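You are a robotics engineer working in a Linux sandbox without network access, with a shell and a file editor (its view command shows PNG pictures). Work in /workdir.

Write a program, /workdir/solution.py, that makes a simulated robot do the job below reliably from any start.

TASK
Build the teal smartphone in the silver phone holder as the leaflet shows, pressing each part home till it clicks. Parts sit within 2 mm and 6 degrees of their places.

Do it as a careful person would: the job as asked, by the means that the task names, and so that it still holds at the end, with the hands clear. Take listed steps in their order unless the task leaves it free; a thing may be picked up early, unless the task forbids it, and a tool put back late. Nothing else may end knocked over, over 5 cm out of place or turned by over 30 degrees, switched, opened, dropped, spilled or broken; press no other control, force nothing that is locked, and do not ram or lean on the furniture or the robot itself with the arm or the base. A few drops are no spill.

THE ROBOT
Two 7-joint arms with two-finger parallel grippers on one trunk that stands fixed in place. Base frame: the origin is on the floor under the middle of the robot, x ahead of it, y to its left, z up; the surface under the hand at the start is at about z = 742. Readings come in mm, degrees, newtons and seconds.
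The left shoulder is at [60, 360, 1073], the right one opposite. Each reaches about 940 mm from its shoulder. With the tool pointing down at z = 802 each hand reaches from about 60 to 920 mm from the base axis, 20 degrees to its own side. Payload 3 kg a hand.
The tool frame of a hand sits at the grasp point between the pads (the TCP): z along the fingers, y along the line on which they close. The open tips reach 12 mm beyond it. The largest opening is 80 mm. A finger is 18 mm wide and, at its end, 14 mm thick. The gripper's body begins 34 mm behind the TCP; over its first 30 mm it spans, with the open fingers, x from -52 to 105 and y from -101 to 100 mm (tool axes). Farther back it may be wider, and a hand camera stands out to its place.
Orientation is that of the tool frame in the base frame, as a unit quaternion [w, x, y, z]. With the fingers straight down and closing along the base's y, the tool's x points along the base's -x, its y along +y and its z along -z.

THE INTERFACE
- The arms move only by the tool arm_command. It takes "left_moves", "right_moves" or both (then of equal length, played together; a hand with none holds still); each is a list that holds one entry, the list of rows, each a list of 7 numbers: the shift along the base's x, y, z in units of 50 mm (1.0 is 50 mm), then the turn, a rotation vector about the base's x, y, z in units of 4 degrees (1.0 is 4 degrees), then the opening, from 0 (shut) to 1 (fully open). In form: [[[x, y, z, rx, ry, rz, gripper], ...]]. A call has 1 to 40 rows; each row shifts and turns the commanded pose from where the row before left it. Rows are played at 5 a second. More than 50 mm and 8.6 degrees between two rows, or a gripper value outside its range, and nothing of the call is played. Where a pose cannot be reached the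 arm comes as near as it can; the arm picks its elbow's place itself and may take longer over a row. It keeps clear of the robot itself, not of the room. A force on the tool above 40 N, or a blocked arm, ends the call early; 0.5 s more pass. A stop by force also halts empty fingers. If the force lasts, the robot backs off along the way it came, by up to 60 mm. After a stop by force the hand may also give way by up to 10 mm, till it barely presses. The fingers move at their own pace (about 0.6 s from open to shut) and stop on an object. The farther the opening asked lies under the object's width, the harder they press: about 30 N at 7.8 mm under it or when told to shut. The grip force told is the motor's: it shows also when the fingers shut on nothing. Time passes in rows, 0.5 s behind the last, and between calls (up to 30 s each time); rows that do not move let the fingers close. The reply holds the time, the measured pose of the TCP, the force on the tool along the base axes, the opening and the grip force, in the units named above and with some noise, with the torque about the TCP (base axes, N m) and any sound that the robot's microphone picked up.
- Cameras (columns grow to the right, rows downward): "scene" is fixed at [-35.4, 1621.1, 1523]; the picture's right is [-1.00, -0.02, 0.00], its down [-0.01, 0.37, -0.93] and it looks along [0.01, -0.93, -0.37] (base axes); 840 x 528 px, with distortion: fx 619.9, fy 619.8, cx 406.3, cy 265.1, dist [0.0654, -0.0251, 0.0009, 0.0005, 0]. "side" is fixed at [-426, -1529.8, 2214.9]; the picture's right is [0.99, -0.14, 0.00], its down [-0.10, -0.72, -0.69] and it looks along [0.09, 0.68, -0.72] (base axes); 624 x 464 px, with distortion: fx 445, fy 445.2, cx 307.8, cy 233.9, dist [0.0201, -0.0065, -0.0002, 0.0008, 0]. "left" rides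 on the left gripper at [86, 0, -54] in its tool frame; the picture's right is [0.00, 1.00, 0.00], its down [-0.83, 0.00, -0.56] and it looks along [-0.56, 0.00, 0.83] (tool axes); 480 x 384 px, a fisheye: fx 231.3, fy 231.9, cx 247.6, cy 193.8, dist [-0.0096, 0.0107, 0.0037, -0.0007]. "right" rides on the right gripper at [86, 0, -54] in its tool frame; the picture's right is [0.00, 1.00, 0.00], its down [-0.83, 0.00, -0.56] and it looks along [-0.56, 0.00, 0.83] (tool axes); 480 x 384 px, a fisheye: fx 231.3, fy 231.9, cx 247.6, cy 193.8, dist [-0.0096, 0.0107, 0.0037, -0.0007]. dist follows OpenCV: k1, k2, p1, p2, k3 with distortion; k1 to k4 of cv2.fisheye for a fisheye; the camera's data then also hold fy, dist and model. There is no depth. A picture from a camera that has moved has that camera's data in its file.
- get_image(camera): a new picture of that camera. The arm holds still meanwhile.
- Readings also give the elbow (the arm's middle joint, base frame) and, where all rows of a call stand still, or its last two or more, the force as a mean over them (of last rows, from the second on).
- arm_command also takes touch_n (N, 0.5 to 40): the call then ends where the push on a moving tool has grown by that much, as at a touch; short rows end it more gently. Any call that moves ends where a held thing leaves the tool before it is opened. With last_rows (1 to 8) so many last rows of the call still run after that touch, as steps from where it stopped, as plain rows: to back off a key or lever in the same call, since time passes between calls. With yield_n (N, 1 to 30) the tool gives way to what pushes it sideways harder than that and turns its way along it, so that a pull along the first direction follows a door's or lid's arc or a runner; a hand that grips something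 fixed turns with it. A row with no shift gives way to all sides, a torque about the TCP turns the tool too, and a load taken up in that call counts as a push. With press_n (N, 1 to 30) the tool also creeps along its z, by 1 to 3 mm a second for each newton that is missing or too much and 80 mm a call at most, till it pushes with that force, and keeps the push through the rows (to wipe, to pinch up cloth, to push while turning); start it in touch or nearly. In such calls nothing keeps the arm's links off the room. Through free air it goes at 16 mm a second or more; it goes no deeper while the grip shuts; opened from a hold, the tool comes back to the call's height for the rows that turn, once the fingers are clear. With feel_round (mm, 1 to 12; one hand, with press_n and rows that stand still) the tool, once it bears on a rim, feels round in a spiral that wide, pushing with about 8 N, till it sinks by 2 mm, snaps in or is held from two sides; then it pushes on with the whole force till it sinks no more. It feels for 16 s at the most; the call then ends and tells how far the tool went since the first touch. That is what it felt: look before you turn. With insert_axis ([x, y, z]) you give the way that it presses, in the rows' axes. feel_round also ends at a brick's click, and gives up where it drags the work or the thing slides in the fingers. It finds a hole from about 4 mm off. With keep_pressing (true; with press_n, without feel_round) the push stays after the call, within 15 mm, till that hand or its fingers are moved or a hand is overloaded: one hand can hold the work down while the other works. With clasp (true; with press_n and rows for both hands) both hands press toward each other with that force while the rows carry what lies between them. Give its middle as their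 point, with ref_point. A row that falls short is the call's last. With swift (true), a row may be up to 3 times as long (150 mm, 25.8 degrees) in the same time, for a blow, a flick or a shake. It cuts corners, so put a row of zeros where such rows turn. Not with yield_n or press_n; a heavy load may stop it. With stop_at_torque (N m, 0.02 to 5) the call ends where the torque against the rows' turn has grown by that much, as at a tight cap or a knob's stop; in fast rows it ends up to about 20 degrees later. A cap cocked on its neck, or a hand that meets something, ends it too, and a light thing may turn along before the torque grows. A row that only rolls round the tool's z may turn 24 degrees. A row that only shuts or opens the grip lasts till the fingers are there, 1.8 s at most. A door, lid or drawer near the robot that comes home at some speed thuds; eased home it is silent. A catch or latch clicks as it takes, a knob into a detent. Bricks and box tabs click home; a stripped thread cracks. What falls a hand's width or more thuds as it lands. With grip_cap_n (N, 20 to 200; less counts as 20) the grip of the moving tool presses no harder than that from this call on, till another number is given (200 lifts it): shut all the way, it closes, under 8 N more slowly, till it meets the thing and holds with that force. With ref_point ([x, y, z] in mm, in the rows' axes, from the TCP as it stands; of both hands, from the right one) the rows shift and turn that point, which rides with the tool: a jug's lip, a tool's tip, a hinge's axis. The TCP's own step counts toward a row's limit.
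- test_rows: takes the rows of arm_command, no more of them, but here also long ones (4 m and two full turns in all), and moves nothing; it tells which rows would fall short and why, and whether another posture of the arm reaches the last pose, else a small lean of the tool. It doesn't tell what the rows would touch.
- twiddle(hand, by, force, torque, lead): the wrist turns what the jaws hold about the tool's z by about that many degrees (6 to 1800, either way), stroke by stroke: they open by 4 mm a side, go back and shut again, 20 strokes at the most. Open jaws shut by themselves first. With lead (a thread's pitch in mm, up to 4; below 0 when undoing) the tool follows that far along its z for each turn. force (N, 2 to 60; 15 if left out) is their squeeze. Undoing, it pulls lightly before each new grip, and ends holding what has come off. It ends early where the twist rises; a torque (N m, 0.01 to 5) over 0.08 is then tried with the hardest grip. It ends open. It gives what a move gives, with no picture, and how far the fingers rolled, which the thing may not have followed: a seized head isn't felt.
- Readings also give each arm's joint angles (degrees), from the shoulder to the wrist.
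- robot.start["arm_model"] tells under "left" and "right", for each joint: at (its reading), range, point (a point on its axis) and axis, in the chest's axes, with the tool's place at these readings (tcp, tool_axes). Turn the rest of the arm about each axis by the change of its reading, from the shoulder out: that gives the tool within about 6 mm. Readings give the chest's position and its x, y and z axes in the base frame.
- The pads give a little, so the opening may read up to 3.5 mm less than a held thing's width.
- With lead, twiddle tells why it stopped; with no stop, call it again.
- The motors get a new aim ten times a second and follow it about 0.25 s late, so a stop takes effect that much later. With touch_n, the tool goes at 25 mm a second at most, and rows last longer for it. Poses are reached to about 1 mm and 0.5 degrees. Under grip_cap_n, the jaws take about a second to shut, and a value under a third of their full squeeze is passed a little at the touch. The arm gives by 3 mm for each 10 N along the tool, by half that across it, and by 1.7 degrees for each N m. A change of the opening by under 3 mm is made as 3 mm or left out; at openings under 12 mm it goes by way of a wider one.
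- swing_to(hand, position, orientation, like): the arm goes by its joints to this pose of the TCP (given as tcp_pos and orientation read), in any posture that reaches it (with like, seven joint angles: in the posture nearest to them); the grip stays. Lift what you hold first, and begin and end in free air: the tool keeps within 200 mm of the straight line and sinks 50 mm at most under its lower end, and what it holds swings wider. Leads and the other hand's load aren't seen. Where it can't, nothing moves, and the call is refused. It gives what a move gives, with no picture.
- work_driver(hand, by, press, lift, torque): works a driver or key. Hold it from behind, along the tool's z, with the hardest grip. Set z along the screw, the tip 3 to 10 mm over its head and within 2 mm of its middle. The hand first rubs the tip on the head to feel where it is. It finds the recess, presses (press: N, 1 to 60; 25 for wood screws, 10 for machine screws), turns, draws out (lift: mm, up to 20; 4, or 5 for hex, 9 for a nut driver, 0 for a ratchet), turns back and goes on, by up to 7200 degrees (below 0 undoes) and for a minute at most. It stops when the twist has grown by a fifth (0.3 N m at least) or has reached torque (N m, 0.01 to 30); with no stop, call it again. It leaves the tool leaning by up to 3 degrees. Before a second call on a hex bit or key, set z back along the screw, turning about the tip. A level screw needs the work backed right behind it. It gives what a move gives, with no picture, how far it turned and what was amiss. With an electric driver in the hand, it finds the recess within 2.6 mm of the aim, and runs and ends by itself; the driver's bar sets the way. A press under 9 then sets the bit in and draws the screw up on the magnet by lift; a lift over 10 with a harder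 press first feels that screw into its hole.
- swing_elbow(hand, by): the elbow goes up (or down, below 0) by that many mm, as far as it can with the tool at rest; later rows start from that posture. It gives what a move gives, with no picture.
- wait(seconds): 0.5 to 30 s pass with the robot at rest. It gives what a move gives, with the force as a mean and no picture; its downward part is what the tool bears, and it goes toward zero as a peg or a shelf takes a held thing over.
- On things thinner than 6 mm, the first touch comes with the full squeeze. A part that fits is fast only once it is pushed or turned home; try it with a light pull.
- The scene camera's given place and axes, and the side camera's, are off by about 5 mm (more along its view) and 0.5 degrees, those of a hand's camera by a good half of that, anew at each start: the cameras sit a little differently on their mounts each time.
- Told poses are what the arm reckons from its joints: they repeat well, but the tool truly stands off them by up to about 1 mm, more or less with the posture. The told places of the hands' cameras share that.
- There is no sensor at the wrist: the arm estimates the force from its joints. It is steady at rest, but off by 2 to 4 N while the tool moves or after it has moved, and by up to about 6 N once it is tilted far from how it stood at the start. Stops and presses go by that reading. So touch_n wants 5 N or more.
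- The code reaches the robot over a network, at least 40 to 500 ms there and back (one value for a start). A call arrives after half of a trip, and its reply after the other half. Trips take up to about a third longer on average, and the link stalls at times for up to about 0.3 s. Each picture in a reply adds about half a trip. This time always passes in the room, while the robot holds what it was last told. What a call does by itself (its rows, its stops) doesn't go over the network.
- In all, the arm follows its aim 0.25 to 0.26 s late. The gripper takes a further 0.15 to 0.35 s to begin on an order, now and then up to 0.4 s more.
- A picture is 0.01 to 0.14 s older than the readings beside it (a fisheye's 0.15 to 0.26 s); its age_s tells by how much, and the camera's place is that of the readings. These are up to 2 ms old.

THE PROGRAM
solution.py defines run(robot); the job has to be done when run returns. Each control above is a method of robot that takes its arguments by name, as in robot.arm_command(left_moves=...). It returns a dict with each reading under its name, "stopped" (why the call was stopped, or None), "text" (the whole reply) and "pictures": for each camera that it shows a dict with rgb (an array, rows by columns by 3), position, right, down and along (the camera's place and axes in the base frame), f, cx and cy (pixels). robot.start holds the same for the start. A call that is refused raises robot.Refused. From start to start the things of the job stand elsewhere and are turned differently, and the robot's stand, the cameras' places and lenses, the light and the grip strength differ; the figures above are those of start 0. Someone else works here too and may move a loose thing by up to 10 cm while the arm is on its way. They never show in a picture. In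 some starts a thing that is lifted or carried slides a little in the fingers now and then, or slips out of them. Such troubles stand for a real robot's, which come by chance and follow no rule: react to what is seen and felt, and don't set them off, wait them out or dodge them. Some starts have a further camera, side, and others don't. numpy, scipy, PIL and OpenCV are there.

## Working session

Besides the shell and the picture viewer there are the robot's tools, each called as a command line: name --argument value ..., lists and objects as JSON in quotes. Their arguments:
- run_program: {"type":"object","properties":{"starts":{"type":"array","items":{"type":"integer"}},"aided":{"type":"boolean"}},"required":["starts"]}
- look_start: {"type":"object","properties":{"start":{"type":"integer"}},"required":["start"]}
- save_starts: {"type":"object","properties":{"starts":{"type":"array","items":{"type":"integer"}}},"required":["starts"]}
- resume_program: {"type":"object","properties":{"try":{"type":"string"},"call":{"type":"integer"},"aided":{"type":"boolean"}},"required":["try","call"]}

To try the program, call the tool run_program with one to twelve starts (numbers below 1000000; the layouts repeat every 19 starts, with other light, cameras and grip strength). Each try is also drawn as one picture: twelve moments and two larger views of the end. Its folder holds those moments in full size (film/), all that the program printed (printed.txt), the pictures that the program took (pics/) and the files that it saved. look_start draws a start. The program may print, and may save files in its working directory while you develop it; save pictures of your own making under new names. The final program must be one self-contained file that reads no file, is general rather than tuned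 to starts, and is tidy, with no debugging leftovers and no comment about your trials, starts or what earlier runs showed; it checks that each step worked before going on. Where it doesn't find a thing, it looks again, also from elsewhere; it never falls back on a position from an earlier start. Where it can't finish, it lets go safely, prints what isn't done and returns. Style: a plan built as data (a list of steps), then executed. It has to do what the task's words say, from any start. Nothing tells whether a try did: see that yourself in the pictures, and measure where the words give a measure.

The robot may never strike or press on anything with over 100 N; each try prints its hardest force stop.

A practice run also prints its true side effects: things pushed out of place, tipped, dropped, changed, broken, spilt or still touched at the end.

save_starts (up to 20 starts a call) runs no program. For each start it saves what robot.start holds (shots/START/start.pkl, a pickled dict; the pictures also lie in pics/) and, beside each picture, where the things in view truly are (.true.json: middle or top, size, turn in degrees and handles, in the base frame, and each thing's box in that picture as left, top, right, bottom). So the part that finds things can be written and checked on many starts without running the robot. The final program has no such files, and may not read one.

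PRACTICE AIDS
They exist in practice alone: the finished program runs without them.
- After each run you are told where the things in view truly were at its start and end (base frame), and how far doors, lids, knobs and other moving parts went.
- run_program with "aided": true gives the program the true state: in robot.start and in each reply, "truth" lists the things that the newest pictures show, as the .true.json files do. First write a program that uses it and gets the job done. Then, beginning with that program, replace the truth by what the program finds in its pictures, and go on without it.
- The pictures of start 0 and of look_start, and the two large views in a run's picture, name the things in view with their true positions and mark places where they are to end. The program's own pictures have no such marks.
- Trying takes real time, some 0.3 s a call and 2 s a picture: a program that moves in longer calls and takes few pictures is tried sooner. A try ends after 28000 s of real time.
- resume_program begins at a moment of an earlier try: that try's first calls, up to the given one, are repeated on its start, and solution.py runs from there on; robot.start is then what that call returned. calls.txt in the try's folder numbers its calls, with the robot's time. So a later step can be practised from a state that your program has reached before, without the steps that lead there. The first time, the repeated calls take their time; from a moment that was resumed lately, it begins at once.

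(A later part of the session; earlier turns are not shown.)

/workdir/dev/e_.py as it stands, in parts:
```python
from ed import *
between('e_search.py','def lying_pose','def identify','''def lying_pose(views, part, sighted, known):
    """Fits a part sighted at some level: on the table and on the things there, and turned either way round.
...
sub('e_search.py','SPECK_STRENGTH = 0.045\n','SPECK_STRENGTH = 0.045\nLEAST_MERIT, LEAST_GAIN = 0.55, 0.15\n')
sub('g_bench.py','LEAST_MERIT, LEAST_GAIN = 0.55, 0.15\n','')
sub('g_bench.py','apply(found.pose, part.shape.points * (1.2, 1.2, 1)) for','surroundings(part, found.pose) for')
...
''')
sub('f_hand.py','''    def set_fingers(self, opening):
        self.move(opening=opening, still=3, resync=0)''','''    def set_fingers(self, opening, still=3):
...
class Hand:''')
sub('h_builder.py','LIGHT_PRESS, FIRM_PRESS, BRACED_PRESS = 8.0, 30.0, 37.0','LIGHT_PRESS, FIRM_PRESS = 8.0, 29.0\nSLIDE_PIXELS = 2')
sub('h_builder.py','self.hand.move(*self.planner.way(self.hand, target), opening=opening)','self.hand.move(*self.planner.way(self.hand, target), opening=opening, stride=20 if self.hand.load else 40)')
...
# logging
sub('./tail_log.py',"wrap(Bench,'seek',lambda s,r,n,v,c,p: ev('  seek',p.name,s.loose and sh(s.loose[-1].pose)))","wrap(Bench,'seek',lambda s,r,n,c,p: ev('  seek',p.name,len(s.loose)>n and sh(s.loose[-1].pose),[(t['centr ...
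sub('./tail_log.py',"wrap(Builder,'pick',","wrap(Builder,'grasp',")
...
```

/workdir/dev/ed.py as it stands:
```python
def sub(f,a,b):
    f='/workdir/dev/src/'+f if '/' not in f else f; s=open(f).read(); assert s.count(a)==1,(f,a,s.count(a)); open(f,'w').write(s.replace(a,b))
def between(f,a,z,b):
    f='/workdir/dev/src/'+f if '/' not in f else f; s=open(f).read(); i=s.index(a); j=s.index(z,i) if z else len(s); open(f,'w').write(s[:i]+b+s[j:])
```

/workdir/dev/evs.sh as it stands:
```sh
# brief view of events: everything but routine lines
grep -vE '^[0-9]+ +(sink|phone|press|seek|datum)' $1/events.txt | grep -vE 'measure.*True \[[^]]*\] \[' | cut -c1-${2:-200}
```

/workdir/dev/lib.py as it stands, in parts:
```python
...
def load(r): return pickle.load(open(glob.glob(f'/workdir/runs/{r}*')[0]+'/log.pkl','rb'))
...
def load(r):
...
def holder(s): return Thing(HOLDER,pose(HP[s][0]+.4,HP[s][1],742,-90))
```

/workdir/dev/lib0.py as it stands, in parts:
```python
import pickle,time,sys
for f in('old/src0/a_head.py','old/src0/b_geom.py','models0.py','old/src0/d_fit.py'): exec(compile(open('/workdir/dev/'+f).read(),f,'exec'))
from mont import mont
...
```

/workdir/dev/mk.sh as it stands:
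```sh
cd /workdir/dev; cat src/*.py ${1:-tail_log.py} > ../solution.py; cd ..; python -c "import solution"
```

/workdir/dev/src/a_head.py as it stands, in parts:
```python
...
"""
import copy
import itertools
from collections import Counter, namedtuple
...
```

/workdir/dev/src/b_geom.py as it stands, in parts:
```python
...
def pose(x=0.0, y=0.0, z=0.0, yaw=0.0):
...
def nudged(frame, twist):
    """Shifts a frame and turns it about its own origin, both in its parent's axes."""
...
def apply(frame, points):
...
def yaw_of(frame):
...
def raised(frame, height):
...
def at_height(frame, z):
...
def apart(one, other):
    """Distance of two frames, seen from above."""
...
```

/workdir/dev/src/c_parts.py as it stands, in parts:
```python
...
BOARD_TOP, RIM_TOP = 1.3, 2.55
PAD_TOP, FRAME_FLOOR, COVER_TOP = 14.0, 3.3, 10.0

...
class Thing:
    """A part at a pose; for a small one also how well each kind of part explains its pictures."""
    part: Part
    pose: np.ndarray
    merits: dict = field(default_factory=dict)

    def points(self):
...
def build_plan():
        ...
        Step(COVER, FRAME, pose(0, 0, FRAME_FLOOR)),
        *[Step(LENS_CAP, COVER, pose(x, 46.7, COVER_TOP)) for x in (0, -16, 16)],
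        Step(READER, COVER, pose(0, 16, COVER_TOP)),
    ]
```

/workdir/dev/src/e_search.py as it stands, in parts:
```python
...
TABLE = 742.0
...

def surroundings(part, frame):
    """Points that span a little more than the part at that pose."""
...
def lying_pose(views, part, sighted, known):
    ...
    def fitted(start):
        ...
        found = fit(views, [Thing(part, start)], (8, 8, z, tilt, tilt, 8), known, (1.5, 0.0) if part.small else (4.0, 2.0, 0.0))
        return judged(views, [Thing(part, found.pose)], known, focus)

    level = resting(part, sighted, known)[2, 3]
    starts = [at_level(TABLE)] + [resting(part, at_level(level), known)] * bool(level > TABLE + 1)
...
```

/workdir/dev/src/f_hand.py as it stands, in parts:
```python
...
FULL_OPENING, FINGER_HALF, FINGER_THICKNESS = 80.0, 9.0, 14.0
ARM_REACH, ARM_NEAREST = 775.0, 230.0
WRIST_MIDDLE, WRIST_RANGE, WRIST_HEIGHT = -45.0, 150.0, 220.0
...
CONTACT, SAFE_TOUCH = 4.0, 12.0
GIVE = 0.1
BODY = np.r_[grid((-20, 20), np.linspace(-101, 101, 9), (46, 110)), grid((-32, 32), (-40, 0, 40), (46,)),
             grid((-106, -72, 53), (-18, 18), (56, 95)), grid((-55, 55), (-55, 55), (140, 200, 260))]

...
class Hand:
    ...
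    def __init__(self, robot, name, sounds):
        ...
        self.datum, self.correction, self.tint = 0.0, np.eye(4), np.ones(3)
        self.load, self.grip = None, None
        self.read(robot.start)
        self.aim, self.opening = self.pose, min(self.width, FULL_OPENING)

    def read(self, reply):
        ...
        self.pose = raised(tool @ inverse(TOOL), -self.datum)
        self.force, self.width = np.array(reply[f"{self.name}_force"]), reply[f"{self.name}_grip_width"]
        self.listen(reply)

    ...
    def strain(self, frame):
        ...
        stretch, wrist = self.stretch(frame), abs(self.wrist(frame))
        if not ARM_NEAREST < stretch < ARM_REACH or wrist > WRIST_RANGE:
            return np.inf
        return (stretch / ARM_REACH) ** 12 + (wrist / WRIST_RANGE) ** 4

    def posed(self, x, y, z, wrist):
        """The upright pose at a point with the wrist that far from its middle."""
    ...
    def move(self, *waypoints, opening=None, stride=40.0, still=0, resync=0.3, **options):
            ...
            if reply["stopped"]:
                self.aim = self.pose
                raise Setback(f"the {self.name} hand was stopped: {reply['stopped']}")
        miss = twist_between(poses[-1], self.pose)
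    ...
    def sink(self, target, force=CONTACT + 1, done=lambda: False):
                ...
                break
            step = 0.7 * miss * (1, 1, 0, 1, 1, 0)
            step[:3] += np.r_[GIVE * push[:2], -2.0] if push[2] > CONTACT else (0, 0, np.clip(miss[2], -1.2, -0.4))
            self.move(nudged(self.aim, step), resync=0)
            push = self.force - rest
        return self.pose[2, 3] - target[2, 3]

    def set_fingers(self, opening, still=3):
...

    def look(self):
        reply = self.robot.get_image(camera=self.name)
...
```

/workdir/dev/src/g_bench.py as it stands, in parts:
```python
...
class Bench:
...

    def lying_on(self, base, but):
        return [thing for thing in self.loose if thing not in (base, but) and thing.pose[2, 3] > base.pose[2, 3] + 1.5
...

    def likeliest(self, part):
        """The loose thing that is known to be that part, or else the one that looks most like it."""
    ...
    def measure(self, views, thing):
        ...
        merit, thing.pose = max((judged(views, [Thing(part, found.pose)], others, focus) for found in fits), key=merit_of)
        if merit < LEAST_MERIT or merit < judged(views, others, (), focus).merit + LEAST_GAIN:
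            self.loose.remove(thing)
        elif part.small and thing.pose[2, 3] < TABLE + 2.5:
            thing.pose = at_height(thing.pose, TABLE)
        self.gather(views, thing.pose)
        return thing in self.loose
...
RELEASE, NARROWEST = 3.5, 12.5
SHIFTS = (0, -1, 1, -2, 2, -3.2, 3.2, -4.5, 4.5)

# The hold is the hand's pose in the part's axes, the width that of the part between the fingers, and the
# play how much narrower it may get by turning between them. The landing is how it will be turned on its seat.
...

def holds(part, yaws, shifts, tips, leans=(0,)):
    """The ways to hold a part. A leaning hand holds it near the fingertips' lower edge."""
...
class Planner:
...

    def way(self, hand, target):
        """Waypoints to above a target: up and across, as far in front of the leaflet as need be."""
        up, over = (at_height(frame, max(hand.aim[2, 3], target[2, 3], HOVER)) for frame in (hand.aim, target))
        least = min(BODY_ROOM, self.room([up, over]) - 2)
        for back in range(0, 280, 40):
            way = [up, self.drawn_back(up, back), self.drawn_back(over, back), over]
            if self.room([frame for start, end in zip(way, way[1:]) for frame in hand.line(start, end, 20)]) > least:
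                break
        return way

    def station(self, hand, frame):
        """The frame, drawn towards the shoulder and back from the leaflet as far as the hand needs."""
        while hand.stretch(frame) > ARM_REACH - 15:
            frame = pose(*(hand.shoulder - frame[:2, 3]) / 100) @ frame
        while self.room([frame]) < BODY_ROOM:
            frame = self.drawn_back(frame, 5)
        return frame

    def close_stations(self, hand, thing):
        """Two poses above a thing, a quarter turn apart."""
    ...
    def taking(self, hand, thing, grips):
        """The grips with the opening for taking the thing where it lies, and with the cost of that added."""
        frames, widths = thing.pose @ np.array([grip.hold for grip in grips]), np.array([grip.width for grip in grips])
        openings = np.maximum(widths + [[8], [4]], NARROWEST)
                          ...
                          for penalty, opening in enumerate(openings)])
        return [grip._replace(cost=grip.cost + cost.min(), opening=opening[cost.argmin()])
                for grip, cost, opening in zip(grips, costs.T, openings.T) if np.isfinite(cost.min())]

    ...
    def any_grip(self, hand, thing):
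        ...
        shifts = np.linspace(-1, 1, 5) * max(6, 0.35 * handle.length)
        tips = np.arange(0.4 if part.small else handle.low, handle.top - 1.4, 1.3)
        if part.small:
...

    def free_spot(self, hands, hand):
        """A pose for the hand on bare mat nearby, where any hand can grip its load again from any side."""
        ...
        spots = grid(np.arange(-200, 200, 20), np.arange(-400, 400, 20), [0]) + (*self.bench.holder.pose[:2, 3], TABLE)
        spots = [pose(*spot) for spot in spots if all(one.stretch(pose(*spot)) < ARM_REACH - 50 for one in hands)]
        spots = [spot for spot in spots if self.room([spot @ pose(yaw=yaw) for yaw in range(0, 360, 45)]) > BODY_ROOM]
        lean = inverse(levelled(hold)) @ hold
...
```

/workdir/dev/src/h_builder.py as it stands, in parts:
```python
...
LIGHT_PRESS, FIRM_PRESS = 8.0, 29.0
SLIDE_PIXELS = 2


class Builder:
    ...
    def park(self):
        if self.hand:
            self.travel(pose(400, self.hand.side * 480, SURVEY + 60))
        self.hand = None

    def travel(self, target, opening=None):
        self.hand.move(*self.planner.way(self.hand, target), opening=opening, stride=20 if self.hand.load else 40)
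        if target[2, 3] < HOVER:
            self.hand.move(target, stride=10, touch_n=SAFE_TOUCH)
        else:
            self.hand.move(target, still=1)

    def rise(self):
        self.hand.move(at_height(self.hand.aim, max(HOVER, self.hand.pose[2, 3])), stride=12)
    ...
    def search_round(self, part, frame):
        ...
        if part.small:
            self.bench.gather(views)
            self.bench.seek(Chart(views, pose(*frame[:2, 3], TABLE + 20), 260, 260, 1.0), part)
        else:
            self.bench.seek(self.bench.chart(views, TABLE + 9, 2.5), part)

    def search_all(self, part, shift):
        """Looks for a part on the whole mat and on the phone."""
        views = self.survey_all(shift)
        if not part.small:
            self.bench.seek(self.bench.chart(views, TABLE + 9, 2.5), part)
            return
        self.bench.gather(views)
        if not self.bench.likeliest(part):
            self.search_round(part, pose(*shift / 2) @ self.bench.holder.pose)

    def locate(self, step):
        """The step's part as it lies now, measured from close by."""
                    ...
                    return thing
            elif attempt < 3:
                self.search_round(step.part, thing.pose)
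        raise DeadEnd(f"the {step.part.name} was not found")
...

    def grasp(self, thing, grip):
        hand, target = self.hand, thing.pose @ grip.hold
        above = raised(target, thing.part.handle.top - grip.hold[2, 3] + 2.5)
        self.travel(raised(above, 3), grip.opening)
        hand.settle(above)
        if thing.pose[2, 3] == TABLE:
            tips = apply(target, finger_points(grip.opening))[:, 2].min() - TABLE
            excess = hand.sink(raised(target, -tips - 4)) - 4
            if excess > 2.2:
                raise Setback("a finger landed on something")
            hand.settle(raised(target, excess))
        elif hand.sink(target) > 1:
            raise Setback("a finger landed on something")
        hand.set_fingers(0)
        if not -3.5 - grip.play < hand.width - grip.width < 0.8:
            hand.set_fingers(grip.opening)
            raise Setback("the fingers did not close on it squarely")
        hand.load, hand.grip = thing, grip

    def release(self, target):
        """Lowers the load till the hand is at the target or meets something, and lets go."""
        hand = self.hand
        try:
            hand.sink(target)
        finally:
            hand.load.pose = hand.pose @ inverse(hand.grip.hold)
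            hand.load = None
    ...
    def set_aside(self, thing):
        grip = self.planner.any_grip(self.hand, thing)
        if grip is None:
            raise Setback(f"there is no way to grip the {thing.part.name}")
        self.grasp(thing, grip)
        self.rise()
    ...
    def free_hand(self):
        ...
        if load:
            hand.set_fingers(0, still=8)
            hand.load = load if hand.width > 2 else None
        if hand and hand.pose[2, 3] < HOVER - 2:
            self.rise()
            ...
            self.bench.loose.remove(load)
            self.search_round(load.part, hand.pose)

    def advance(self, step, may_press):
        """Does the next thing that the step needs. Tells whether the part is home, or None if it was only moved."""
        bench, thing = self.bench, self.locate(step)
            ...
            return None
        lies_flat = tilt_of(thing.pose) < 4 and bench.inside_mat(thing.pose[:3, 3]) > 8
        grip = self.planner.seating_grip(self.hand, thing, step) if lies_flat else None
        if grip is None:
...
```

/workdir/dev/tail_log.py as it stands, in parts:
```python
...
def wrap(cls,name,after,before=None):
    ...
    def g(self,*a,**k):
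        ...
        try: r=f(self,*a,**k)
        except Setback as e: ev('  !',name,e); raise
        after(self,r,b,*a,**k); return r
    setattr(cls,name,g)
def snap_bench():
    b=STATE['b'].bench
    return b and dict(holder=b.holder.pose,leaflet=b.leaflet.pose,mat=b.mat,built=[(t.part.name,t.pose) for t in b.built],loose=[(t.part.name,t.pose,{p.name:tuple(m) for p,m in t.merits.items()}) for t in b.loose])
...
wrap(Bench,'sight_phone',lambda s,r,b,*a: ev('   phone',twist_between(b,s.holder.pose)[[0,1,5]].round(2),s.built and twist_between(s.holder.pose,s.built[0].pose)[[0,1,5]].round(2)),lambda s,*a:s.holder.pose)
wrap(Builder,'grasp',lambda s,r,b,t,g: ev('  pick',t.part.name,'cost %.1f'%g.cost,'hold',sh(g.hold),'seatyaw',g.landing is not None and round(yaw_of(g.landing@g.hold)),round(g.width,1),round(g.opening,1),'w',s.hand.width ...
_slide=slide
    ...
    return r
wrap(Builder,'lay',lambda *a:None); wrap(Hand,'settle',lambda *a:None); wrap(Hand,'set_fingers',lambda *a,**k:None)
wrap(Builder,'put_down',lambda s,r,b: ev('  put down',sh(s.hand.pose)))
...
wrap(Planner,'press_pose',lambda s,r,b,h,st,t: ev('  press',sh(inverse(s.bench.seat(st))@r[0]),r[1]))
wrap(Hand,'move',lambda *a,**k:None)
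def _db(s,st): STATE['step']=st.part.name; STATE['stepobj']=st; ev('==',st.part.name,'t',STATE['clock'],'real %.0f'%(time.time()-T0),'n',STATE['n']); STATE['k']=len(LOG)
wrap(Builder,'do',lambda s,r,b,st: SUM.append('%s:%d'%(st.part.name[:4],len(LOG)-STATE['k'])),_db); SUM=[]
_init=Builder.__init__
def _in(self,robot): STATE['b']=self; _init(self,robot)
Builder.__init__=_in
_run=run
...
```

```bash
cd /workdir; for r in 7 9 10; do sed -n '/== fingerprint/,$p' runs/021_start$r/events.txt | grep -E 'sink|SEAT|pick' | cut -c1-190; done; grep -h -A12 'not close' runs/021_start7/events.txt | head -5 | cut -c1-200; grep -B3 'not close' runs/021_start7/events.txt | cut -c1-200;  sed -n '/== lens cap/,$p' runs/021_start18/events.txt | grep -vE 'phone|sink' | head -24 | cut -c1-200
```

```text
164    sink 9.2/0 8.1/0 6.4/0 5.8/1 4.4/-0 4.1/4 4.0/11 xy [-0.1  0.1] F [-1.  0.]
164   pick fingerprint reader cost 0.0 hold [0.0, 0.0, 1.3, 45.0, 0.0] seatyaw 135 15 23.0 w 12.9
166    sink 4.4/-0 3.0/0 1.8/1 0.4/2 0.4/3 0.4/4 0.3/5 0.2/8 xy [0.2 0.1] F [ 2. -1.]
168   measure right finger > fingerprint reader True [0.0, 1.56, -0.06] ('SEAT', [-0.1, -0.3, 2.3, 112.8, 0.1], 'off 0.34') ([546.0, -29.0], 771.0, 102.0, 0)
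168    sink 5.5/0 5.0/3 4.7/6 4.5/11 4.4/14 3.5/16snap xy [-0.1  0. ] F [-2. -2.]
139    sink 9.1/-1 8.1/-1 7.0/-1 5.4/-1 4.5/-1 4.4/3 4.4/6 xy [ 0.6 -0. ] F [-0. -1.]
139   pick fingerprint reader cost 0.6 hold [0.0, 0.0, 1.3, 45.0, 0.0] seatyaw 135 15 23.0 w 13.3
141    sink 3.4/-1 2.1/2 1.3/2 0.4/2 0.3/3 0.2/4 0.2/5 xy [ 0.3 -0. ] F [-1. -2.]
143   measure right finger > fingerprint reader True [-2.82, 1.67, -0.07] ('SEAT', [-0.1, 0.3, 1.7, 118.1, 0.0], 'off 0.25') ([696.0, 21.0], 771.0, -22.0, 0)
143    sink 5.4/1 4.5/2 4.4/5 4.2/9 4.2/11 4.1/13 4.0/16 3.0/18snap xy [0.5 0.1] F [-1. -1.]
145    sink 9.3/0 7.7/-1 6.5/-0 5.7/-1 4.2/-0 4.0/1 4.0/4 3.9/8 xy [0.3 0.1] F [-2. -2.]
145   pick fingerprint reader cost 0.0 hold [0.0, 0.0, 1.3, 105.0, 0.0] seatyaw 135 15 23.0 w 12.6
147    sink 3.7/2 2.8/1 1.7/1 0.6/2 0.5/3 0.4/4 0.3/6 xy [0.2 0.1] F [-2. -0.]
149   measure right finger > fingerprint reader True [0.0, 1.63, -0.05] ('SEAT', [-0.1, -0.1, 1.8, 48.0, 0.2], 'off 0.16') ([546.0, -29.0], 771.0, -100.0, 0)
149    sink 5.4/0 5.0/1 4.9/4 4.7/6 4.6/10 4.4/14 3.4/16snap xy [-0.1  0.3] F [-2. -2.]
91   ! grasp the fingers did not close on it squarely
93   gather [('loudsp', 495.0, -195.0, 1.7)]
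93   measure right loudsp > loudspeaker False [0.0, -50.41, -50.42] [528.9, -242.1, 742.4, 156.4, 0.0] ([494.0, -195.0], 742.0, 160.0, 0)
97   seek loudspeaker False [([494.0, -195.0], 742.0, 160.0, 0)]
99   measure right loudsp > loudspeaker True [1.69, 0.42, 0.0] [495.3, -194.6, 742.0, 161.2, 0.0] ([494.0, -195.0], 742.0, 160.0, 0)
89 == loudspeaker t 1090.3 real 836 n 622
91   measure right loudsp > loudspeaker True [1.75, 0.43, 0.0] [530.7, -242.3, 742.0, 153.6, 0.0] ([530.0, -243.0], 742.0, 153.0, 0)
91    sink 11.6/0 10.6/0 9.5/0 8.6/1 7.0/0 6.1/-0 4.9/-1 4.0/3 4.0/6 xy [ 0.2 -0.2] F [-1.  2.]
91   ! grasp the fingers did not close on it squarely
134 == lens cap t 1803.1 real 1342 n 1049
136   measure left lens c > lens cap True [0.28, 1.78, 0.0] [402.4, -184.9, 742.0, -11.4, 0.0] ([401.0, -184.0], 742.0, -94.0, 0)
136   pick lens cap cost 0.3 hold [0.0, 0.0, 1.3, -90.0, 0.0] seatyaw 0 12 20.0 w 10.7
140   measure left lens c > lens cap True [-3.88, 1.64, 0.15] ('SEAT', [-0.1, 0.1, 2.6, 92.0, 0.2], 'off 0.12') ([577.0, -80.0], 771.0, -82.0, 0)
140   press [-0.0, -0.0, 3.8, 0.0, 0.0] 0
140 == lens cap t 1899.4 real 1423 n 1110
142   measure left lens c > lens cap True [0.26, 1.81, 0.0] [401.2, -124.8, 742.0, -4.6, 0.0] ([400.0, -124.0], 742.0, 75.0, 0)
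142   pick lens cap cost 0.3 hold [0.0, 1.0, 1.3, -90.0, 0.0] seatyaw 0 12 20.0 w 10.4
146   measure left lens c > lens cap True [0.0, 1.63, 0.16] ('SEAT', [0.0, -0.0, 2.5, 90.1, 0.1], 'off 0.05') ([577.0, -64.0], 771.0, 81.0, 0)
146   press [-1.5, -0.0, 3.8, -0.0, 0.0] 0
146 == lens cap t 1984.7 real 1488 n 1161
148   measure right lens c > lens cap True [0.27, 1.76, 0.0] [550.4, -417.9, 742.0, 4.0, 0.0] ([550.0, -418.0], 742.0, -4.0, 0)
148   pick lens cap cost 0.2 hold [-0.9, -0.5, 1.3, 30.0, 0.0] seatyaw 180 12 20.0 w 9.9
149   ! move the right hand was stopped: stopped in row 17 (right hand): the held thing left the tool; the commanded pose is now the measured one
149   ! lay the right hand was stopped: stopped in row 17 (right hand): the held thing left the tool; the commanded pose is now the measured one
153   gather [('lens c', 634.0, -172.0, 1.52)]
153   seek lens cap [577.6, -64.5, 770.8, 11.8, 0.2] [([576.0, -64.0], 770.0, 81.0, 0), ([576.0, -80.0], 770.0, -82.0, 0), ([632.0, -171.0], 742.0, 1.0, 0)]
155   measure right lens c > lens cap True [0.56, 1.59, 0.66] [576.9, -64.4, 771.1, -3.6, 0.2] ([576.0, -64.0], 770.0, 81.0, 0)
155   ! grasp the fingers did not close on it squarely
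157   measure right lens c > lens cap True [-5.16, 1.7, 0.84] [577.8, -64.5, 771.1, 1.7, 0.2] ([577.0, -64.0], 770.0, 79.0, 0)
157   ! grasp the fingers did not close on it squarely
159   measure right lens c > lens cap True [-2.45, 1.7, 0.92] [578.0, -64.7, 771.1, 9.4, 0.2] ([577.0, -64.0], 770.0, 79.0, 0)
159   ! grasp the fingers did not close on it squarely
161   measure right lens c > lens cap True [-2.01, 1.69, 0.86] [577.5, -64.9, 771.2, 32.7, 0.2] ([577.0, -64.0], 770.0, 81.0, 0)
```

```bash
cd /workdir; for f in runs/021_*/events.txt runs/018_*/events.txt; do echo $f $(grep -E '! (lay|put_down).*(left the tool|slid)|thud' -B4 $f | grep -E 'pick|thud|! lay' | sed -E 's/ cost.* w / w /; s/the (left|right) hand was stopped: stopped in//; s/\(.*//' | tr '\n' ';' | tr -s ' '); done
```

```text
runs/021_start1/events.txt
runs/021_start10/events.txt
runs/021_start13/events.txt
runs/021_start16/events.txt 39 pick charging board w 11.9;40 ! lay row 12 ;66 pick radio shield w 13.0;67 ! lay row 9 ;79 pick processor shield w 13.0;81 ! lay row 2 ;185 pick lens cap w 10.4;186 heard thud;186 ! lay row 5 ;
runs/021_start18/events.txt 91 pick zoom camera w 12.8;92 ! lay row 2 ;148 pick lens cap w 9.9;149 ! lay row 17 ;
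runs/021_start4/events.txt
runs/021_start7/events.txt 117 pick battery w 51.4;118 ! lay row 1 ;
runs/021_start9/events.txt
runs/018_start14/events.txt
runs/018_start2/events.txt
runs/018_start5/events.txt
runs/018_start8/events.txt
```

```bash
cd /workdir/dev; cp -r src src_021; cat > e1.py <<'E'
from ed import *
# hand
sub('f_hand.py','ARM_REACH, ARM_NEAREST = 775.0, 230.0','ARM_REACH, ARM_NEAREST, ARM_EASY, ARM_ACROSS = 775.0, 255.0, 300.0, 270.0')
sub('f_hand.py','GIVE = 0.1\n','GIVE = 0.1\nMOST_TWIST = 70.0\n')
sub('f_hand.py','''        self.load, self.grip = None, None
        self.read(robot.start)
''','''        self.load, self.grip, self.stuck = None, None, False
        self.read(robot.start)
        self.easy_joints = self.joints
''')
sub('f_hand.py','''        self.force, self.width = np.array(reply[f"{self.name}_force"]), reply[f"{self.name}_grip_width"]
''','''        self.force, self.joints = np.array(reply[f"{self.name}_force"]), list(reply[f"{self.name}_joint angles"])
        self.width, self.squeeze = reply[f"{self.name}_grip_width"], reply[f"{self.name}_finger_force"]
''')
sub('f_hand.py','''        if not ARM_NEAREST < stretch < ARM_REACH or wrist > WRIST_RANGE:
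''','''        if not ARM_NEAREST < stretch < ARM_REACH or wrist > WRIST_RANGE or -self.side * frame[1, 3] > ARM_ACROSS:
''')
sub('f_hand.py','''    def posed(self''','''    def within_reach(self, frame):
        """The frame, shifted towards the shoulder or away from it till the arm gets there at any height."""
        for _ in range(3):
            stretch = self.stretch(frame)
            frame = pose(*(frame[:2, 3] - self.shoulder) * (np.clip(stretch, ARM_EASY, ARM_REACH - 15) / stretch - 1)) @ frame
        return frame

    def posed(self''')
sub('f_hand.py','''            self.aim = self.pose
            raise Setback(f"the {self.name} hand fell short''','''            self.aim, self.stuck = self.pose, True
            raise Setback(f"the {self.name} hand fell short''')
between('f_hand.py','            step = 0.7 * miss * (1, 1, 0, 1, 1, 0)','        return self.pose[2, 3] - target[2, 3]','''            step = 0.7 * miss * (1, 1, 0, 1, 1, 0)
            step[:2] += GIVE * push[:2] * (np.linalg.norm(push) > CONTACT)
            step[2] = -2.0 if push[2] > CONTACT else np.clip(miss[2], -1.2, -0.4)
            self.move(nudged(self.aim, step), stride=0.8, resync=0)
            push = self.force - rest
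''')
sub('f_hand.py','''    def look(self):''','''    def holds_something(self):
        return self.width > 2 and self.squeeze > 3

    def cramped(self):
        """Whether the arm has wound itself, move by move, into a posture that hinders it."""
        return self.stuck or abs(self.joints[2]) > MOST_TWIST

    def unwind(self):
        """Brings the arm back to an easy posture. The hand swings about meanwhile, so it must be in free air."""
        tool = raised(self.pose, self.datum) @ TOOL
        orientation = np.roll(Rotation.from_matrix(tool[:3, :3]).as_quat(), 1)
        with contextlib.suppress(self.robot.Refused):
            self.read(self.robot.swing_to(hand=self.name, position=tool[:3, 3].tolist(), orientation=orientation.tolist(),
                                          like=self.easy_joints))
        self.aim, self.stuck = self.pose, False

    def look(self):''')
sub('a_head.py','import copy\n','import contextlib\nimport copy\n')
# parts
sub('c_parts.py','''    """A part at a pose; for a small one also how well each kind of part explains its pictures."""
    part: Part
    pose: np.ndarray
    merits: dict = field(default_factory=dict)
''','''    """A part at a pose, with the holds that have failed on it there. While it is not sure which part it is,
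    the merits tell how well each kind of part explains its pictures."""
    part: Part
    pose: np.ndarray
    merits: dict = field(default_factory=dict)
    fumbles: list = field(default_factory=list)
''')
sub('c_parts.py','PAD_TOP, FRAME_FLOOR, COVER_TOP = 14.0, 3.3, 10.0','PAD_TOP, FRAME_FLOOR, COVER_TOP, RING_FLOOR = 14.0, 3.3, 10.0, 10.5')
sub('c_parts.py','pose(x, 46.7, COVER_TOP))','pose(x, 46.7, RING_FLOOR))')
sub('c_parts.py','''pose(0, 16, COVER_TOP)),
    ]
''','''pose(0, 16, RING_FLOOR)),
    ]


STOCK = Counter(step.part for step in build_plan())
''')
# search
sub('e_search.py','''def surroundings(''','''def buried(part, frame, known):
    """Whether a small part at that pose would be inside one of the known things."""
    return part.small and any(thing.tops(frame[None, :3, 3])[0] > frame[2, 3] + 1.8 for thing in known)


def surroundings(''')
sub('e_search.py','''        return judged(views, [Thing(part, found.pose)], known, focus)

''','''        return Sighting(-np.inf, start) if buried(part, found.pose, known) else judged(views, [Thing(part, found.pose)], known, focus)

''')
# bench
sub('g_bench.py','''    def likeliest(''','''    def lacks(self, part):
        """Whether there must be such a part somewhere that is not known."""
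        return sum(thing.part is part for thing in self.things()) < STOCK[part]

    def likeliest(''')
sub('g_bench.py','''        if merit < LEAST_MERIT or merit < judged(views, others, (), focus).merit + LEAST_GAIN:
            self.loose.remove(thing)
        elif part.small and thing.pose[2, 3] < TABLE + 2.5:
            thing.pose = at_height(thing.pose, TABLE)
''','''        if merit < max(LEAST_MERIT, judged(views, others, (), focus).merit + LEAST_GAIN) or buried(part, thing.pose, others):
            self.loose.remove(thing)
        elif part.small:
            thing.pose = at_height(thing.pose, TABLE) if thing.pose[2, 3] < TABLE + 2.5 else thing.pose
            self.loose = [one for one in self.loose if one is thing or not one.part.small or apart(one.pose, thing.pose) > 5]
''')
sub('g_bench.py','''    def lying_on(''','''    def on_mat(self, thing):
        return self.inside_mat(thing.pose[:3, 3]) > 8

    def lying_on(''')
between('g_bench.py','    def way(self','    def close_stations','''    def way(self, hand, target):
        """Waypoints to above a target: up and across, as far in front of the leaflet as need be."""
        height = max(hand.aim[2, 3], target[2, 3], HOVER)
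        up, over = (hand.within_reach(at_height(frame, height)) for frame in (hand.aim, target))
        least = min(BODY_ROOM, self.room([up, over]) - 2)
        for back in range(0, 280, 40):
            way = [up, *(hand.within_reach(self.drawn_back(frame, back)) for frame in (up, over)), over]
            if self.room([frame for start, end in zip(way, way[1:]) for frame in hand.line(start, end, 20)]) > least:
                break
        return [*way, at_height(target, max(target[2, 3], HOVER))]

    def station(self, hand, frame):
        """The frame, brought within easy reach and drawn back from the leaflet as far as the hand needs."""
        frame = hand.within_reach(frame)
        while self.room([frame]) < BODY_ROOM:
            frame = self.drawn_back(frame, 5)
        return frame

''')
sub('g_bench.py','''        frames, widths = thing.pose @''','''        def fumbled(grip):
            return any(abs(grip.hold[:3, 1] @ hold[:3, 1]) > 0.98 and apart(grip.hold, hold) < 2 for hold in thing.fumbles)

        frames, widths = thing.pose @''')
sub('g_bench.py','''        return [grip._replace(cost=grip.cost + cost.min(), opening=opening[cost.argmin()])
                for grip, cost, opening in zip(grips, costs.T, openings.T) if np.isfinite(cost.min())]''','''        return [grip._replace(cost=grip.cost + cost.min(), opening=opening[cost.argmin()])
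                for grip, cost, opening in zip(grips, costs.T, openings.T) if np.isfinite(cost.min()) and not fumbled(grip)]''')
between('g_bench.py','''        tips = np.arange(0.4 if part.small''','    def free_spot','''        tips, yaws = np.arange(LOWEST_TIP if part.small else handle.low, handle.top - 1.4, 1.3), range(0, 360, 15)
        if not part.small:
            grips = [grip for grip in holds(part, yaws[::6], shifts, tips, (0, -8, 8)) if grip.width < FULL_OPENING - 8]
        elif thing.pose[2, 3] > TABLE:
            grips = holds(part, yaws, shifts, tips, (0, *LEANS))
        elif self.bench.on_mat(thing):
            grips = holds(part, yaws, shifts, [handle.low]) + holds(part, yaws, shifts, [LOWEST_TIP], LEANS)
        else:
            grips = [grip._replace(cost=grip.cost + 0.3 * max(-2, *map(self.bench.inside_mat, finger_ends(thing, grip))))
                     for grip in holds(part, yaws, shifts, [LOWEST_TIP])]
        return min(self.taking(hand, thing, grips), key=cost_of, default=None)

''')
sub('g_bench.py','''def holds(part''','''def finger_ends(thing, grip):
    """The corners of the open fingers' ends when they are about to take the thing."""
    reach = grip.width / 2 + 4 + FINGER_THICKNESS
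    return apply(thing.pose @ grip.hold, grid((-FINGER_HALF, FINGER_HALF), (-reach, reach), [0]))


def holds(part''')
sub('g_bench.py','''SHIFTS = (0, -1, 1, -2, 2, -3.2, 3.2, -4.5, 4.5)
''','''SHIFTS = (0, -1, 1, -2, 2, -3.2, 3.2, -4.5, 4.5)
LEANS, LOWEST_TIP = (-8, 8, -16, 16, -24, 24), 0.4
''')
# builder
sub('h_builder.py','''            self.travel(pose(400, self.hand.side * 480, SURVEY + 60))
''','''            self.travel(pose(380, self.hand.side * 580, SURVEY + 80))
            if self.hand.cramped():
                self.hand.unwind()
''')
sub('h_builder.py','''            self.hand.move(target, still=1)
''','''            self.hand.move(still=2)
''')
sub('h_builder.py','''            self.bench.gather(views)
            self.bench.seek(Chart(views, pose(*frame[:2, 3], TABLE + 20), 260, 260, 1.0), part)
        else:
            self.bench.seek(self.bench.chart(views, TABLE + 9, 2.5), part)
''','''            self.bench.gather(views)
        if self.bench.lacks(part):
            chart = Chart(views, pose(*frame[:2, 3], TABLE + 20), 260, 260, 1.0) if part.small else self.bench.chart(views, TABLE + 9, 2.5)
            self.bench.seek(chart, part)
''')
between('h_builder.py','''        views = self.survey_all(shift)
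        if not part.small''','    def locate','''        views = self.survey_all(shift)
        if part.small:
            self.bench.gather(views)
        if part.small and self.bench.lacks(part):
            self.search_round(part, pose(*shift / 2) @ self.bench.holder.pose)
        if self.bench.lacks(part):
            self.bench.seek(self.bench.chart(views, *((TABLE + 3, 1.5) if part.small else (TABLE + 9, 2.5))), part)

''')
sub('h_builder.py','''            elif attempt < 3:
''','''            elif attempt < 3 and self.bench.lacks(step.part):
''')
between('h_builder.py','    def grasp(self','    def release(','''    def grasp(self, thing, grip):
        """Takes a thing. The fingers meet it softly, since a hard first touch flicks low parts away, and they
        feel for the table first where they have to go nearly down to it."""
        hand, target = self.hand, thing.pose @ grip.hold
        thing.fumbles.append(grip.hold)
        above = raised(target, thing.part.handle.top - grip.hold[2, 3] + 2.5)
        self.travel(raised(above, 3), grip.opening)
        hand.settle(above)
        tips = apply(target, finger_points(grip.opening))[:, 2].min() - TABLE
        depth = tips + 4 if tips < 1 and thing.pose[2, 3] == TABLE else 0
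        excess = hand.sink(raised(target, -depth)) - depth
        if excess > (2 - tips if depth else 1):
            raise Setback("a finger landed on something")
        if depth:
            hand.move(raised(hand.aim, 2), resync=0)
            hand.settle(raised(target, tips + excess + 0.5))
            hand.sink(raised(target, tips + excess + 0.3))
        hand.set_fingers(max(grip.width - grip.play - SOFT_SQUEEZE, 0))
        if not thing.part.small:
            hand.set_fingers(0)
        if not hand.holds_something() or not -3.5 - grip.play < hand.width - grip.width < 0.8:
            hand.set_fingers(grip.opening)
            raise Setback("the fingers did not close on it squarely")
        hand.load, hand.grip, thing.fumbles = thing, grip, []

''')
sub('h_builder.py','SLIDE_PIXELS = 2\n','SOFT_SQUEEZE = 4.5\nSLIDE_PIXELS = 2\n')
sub('h_builder.py','''        if grip is None:
            raise Setback(f"there is no way''','''        if grip is None:
            thing.fumbles.clear()
            raise Setback(f"there is no way''')
sub('h_builder.py','''            hand.set_fingers(0, still=8)
            hand.load = load if hand.width > 2 else None
''','''            hand.move(still=8, resync=0)
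            hand.load = load if hand.holds_something() else None
''')
sub('h_builder.py','''            self.search_round(load.part, hand.pose)
''','''            self.search_round(load.part, hand.pose)
        if self.hand and self.hand.cramped():
            self.park()
''')
sub('h_builder.py','''bench.inside_mat(thing.pose[:3, 3]) > 8
''','''bench.on_mat(thing)
''')
E
python e1.py; grep -n "excess" src/h_builder.py
```

```text
176:        excess = hand.sink(raised(target, -depth)) - depth
177:        if excess > (2 - tips if depth else 1):
181:            hand.settle(raised(target, tips + excess + 0.5))
182:            hand.sink(raised(target, tips + excess + 0.3))
```

```bash
cd /workdir/dev; cat > e2.py <<'E'
from ed import *
between('h_builder.py','        depth = tips + 4','        hand.set_fingers(max(grip.width - grip.play','''        if tips < 1 and thing.pose[2, 3] == TABLE:
            target = raised(target, min(hand.sink(raised(target, -tips - 4)) - 4, 1.2))
            hand.move(raised(hand.aim, 3), resync=0)
        if hand.sink(target) > 1:
            raise Setback("a finger landed on something")
''')
between('h_builder.py','    def travel(','    def rise(','''    def travel(self, target, opening=None):
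        hand = self.hand
        hand.move(*self.planner.way(hand, target), opening=opening, stride=20 if hand.load else 40, still=2)
        if target[2, 3] < HOVER:
            hand.move(target, stride=10, touch_n=SAFE_TOUCH)

''')
sub('g_bench.py','''        spots = [pose(*spot) for spot in spots if all(one.stretch(pose(*spot)) < ARM_REACH - 50 for one in hands)]
''','''        spots = [pose(*spot) for spot in spots if abs(spot[1]) < ARM_ACROSS - 30]
        spots = [spot for spot in spots if all(one.stretch(spot) < ARM_REACH - 50 for one in hands)]
''')
sub('./tail_log.py',"except Setback as e: ev('  !',name,e); raise","""except Setback as e:
            h=STATE['b'].hand; t=STATE.pop('trace',None)
            if getattr(e,'seen',0)==0: ev('  !',name,str(e)[:110],h and (sh(h.pose),h.width,h.squeeze,h.joints[2]),t and ' '.join('%.1f/%.0f'%(z,F[2]) for z,F,_,_ in t[-5:]) or ''); e.seen=1
            elif name in('grasp','lay','press','put_down'): ev('  ! in',name)
            raise""")
sub('./tail_log.py',"""wrap(Builder,'grasp',lambda s,r,b,t,g: ev('  pick',t.part.name,'cost %.1f'%g.cost,'hold',sh(g.hold),'seatyaw',g.landing is not None and round(yaw_of(g.landing@g.hold)),round(g.width,1),round(g.opening,1),'w',s.hand.width))""",
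"""wrap(Builder,'grasp',lambda s,r,b,t,g: ev('  held w',s.hand.width,s.hand.squeeze),lambda s,t,g: ev('  pick',t.part.name,'cost %.1f'%g.cost,'hold',sh(g.hold),'seatyaw',g.landing is not None and round(yaw_of(g.landing@g.hold)),round(g.width,1),round(g.opening,1)))
wrap(Hand,'unwind',lambda s,r,b: ev('  unwind',s.name,b,s.joints),lambda s:s.joints)
wrap(Hand,'holds_something',lambda s,r,b: (not r or STATE.pop('dbg',0)) and ev('  empty',s.width,s.squeeze))""")
sub('./tail_log.py',"wrap(Builder,'lay',lambda *a:None);","wrap(Builder,'lay',lambda *a:None); wrap(Builder,'press',lambda *a:None);")
sub('./tail_log.py',"wrap(Hand,'move',lambda *a,**k:None)","wrap(Hand,'move',lambda *a,**k:None)\n_sf=Hand.set_fingers\ndef sf(s,o,*a,**k):\n    w=s.width; _sf(s,o,*a,**k)\n    if 0<w<o-1: STATE['lastw']=w\nHand.set_fingers=sf")
sub('./tail_log.py',"h and (sh(h.pose),h.width,h.squeeze,h.joints[2])","h and (sh(h.pose),h.width,STATE.get('lastw'),h.joints[2])")
open('evs.sh','w').write("""grep -vE '^[0-9]+ +(sink|phone|press|datum|held)' $1/events.txt | grep -vE 'measure.*True \\[[^]]*\\] \\[' | cut -c1-${2:-200}\n""")
E
python e2.py; sh mk.sh; sed -n '/def grasp/,/def release/p' src/h_builder.py; timeout 500 python t21.py 2>&1 | tail -30
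```

```text
    def grasp(self, thing, grip):
        """Takes a thing. The fingers meet it softly, since a hard first touch flicks low parts away, and they
        feel for the table first where they have to go nearly down to it."""
        hand, target = self.hand, thing.pose @ grip.hold
        thing.fumbles.append(grip.hold)
        above = raised(target, thing.part.handle.top - grip.hold[2, 3] + 2.5)
        self.travel(raised(above, 3), grip.opening)
        hand.settle(above)
        tips = apply(target, finger_points(grip.opening))[:, 2].min() - TABLE
        if tips < 1 and thing.pose[2, 3] == TABLE:
            target = raised(target, min(hand.sink(raised(target, -tips - 4)) - 4, 1.2))
            hand.move(raised(hand.aim, 3), resync=0)
        if hand.sink(target) > 1:
            raise Setback("a finger landed on something")
        hand.set_fingers(max(grip.width - grip.play - SOFT_SQUEEZE, 0))
        if not thing.part.small:
            hand.set_fingers(0)
        if not hand.holds_something() or not -3.5 - grip.play < hand.width - grip.width < 0.8:
            hand.set_fingers(grip.opening)
            raise Setback("the fingers did not close on it squarely")
        hand.load, hand.grip, thing.fumbles = thing, grip, []

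    def release(self, target):
multiprocessing.pool.RemoteTraceback: 
"""
Traceback (most recent call last):
  File "/workdir/dev/t21.py", line 23, in job
    if not aside(h,t): break
           ~~~~~^^^^^
  File "/workdir/dev/t21.py", line 15, in aside
    h.load=t; h.width=g.width; sp=P.free_spot(B.hands,h,t.pose,g.hold); h.load=None; o=t.pose; t.pose=sp@inverse(g.hold)
                                  ~~~~~~~~~~~^^^^^^^^^^^^^^^^^^^^^^^^^
TypeError: Planner.free_spot() takes 3 positional arguments but 5 were given
"""

The above exception was the direct cause of the following exception:

Traceback (most recent call last):
  File "/workdir/dev/t21.py", line 32, in <module>
    with Pool(2) as p: print('\n'.join(p.map(job,DS)))
                                       ~~~~~^^^^^^^^
TypeError: Planner.free_spot() takes 3 positional arguments but 5 were given
```

```bash
cd /workdir/dev; cat t21.py
```

```text
from lib import *
from multiprocessing import Pool
class R: pass
def job(s):
    L=load(s); A=L[0]['all']; K,LF,mat=pickle.load(open(f'/tmp/known{s}.pkl','rb')); K=[Thing(PARTS[n],p) for n,p in K]
    r=R(); r.start=L[0]['start']; B=Builder(r); b=Bench(K[0],Thing(LEAFLET,LF)); b.mat=mat; b.loose=K[1:]+[t for t in map(tthing,A.values()) if t and t.part.small]
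    for t in b.loose:
        if t.part.small: t.pose=at_height(t.pose,TABLE)
    P=Planner(b); out=[str(s)]; cur=None; t0=time.time()
    def hand_for(thing,st=None):
        return min(B.hands,key=lambda h:(cost_of(P.seating_grip(h,thing,st) if st else None)-1.5*(h is cur),h.stretch(thing.pose)))
    def aside(h,t):
        g=P.any_grip(h,t)
        if g is None: out.append('   NOGRIP '+t.part.name); return False
        h.load=t; h.width=g.width; sp=P.free_spot(B.hands,h,t.pose,g.hold); h.load=None; o=t.pose; t.pose=sp@inverse(g.hold)
        out.append('   aside %s %s c%.1f hold %s %s>%s'%(t.part.name,h.name,g.cost,show(g.hold),show(o).round(),show(t.pose).round())); t.pose=at_height(levelled(t.pose),TABLE); return True
    for st in build_plan():
        for k in range(4):
            t=b.likeliest(st.part); cur=h=hand_for(t,st); ob=b.lying_on(t,None)+b.lying_on(b.holder,t)
            if ob: aside(hand_for(ob[0]),ob[0]); continue
            g=P.seating_grip(h,t,st) if tilt_of(t.pose)<4 and b.inside_mat(t.pose[:3,3])>8 else None
            if g is None:
                if not aside(h,t): break
                continue
            try: pp,o=P.press_pose(h,st,t); pp=show(inverse(b.seat(st))@pp)[[0,1,3]]
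            except Setback: pp='NOPRESS'
            if s==V or g.cost>3 or type(pp) is str: out.append('  %s %s c%.1f hold %s w%.0f/%.0f press %s'%(st.part.name,h.name,g.cost,show(g.landing@g.hold)[:4],g.width,g.opening,pp))
            break
        b.loose.remove(t); b.built.append(Thing(st.part,b.seat(st)))
    return '\n'.join(out)+' %.0fs'%(time.time()-t0)
V=3
with Pool(2) as p: print('\n'.join(p.map(job,DS)))
```

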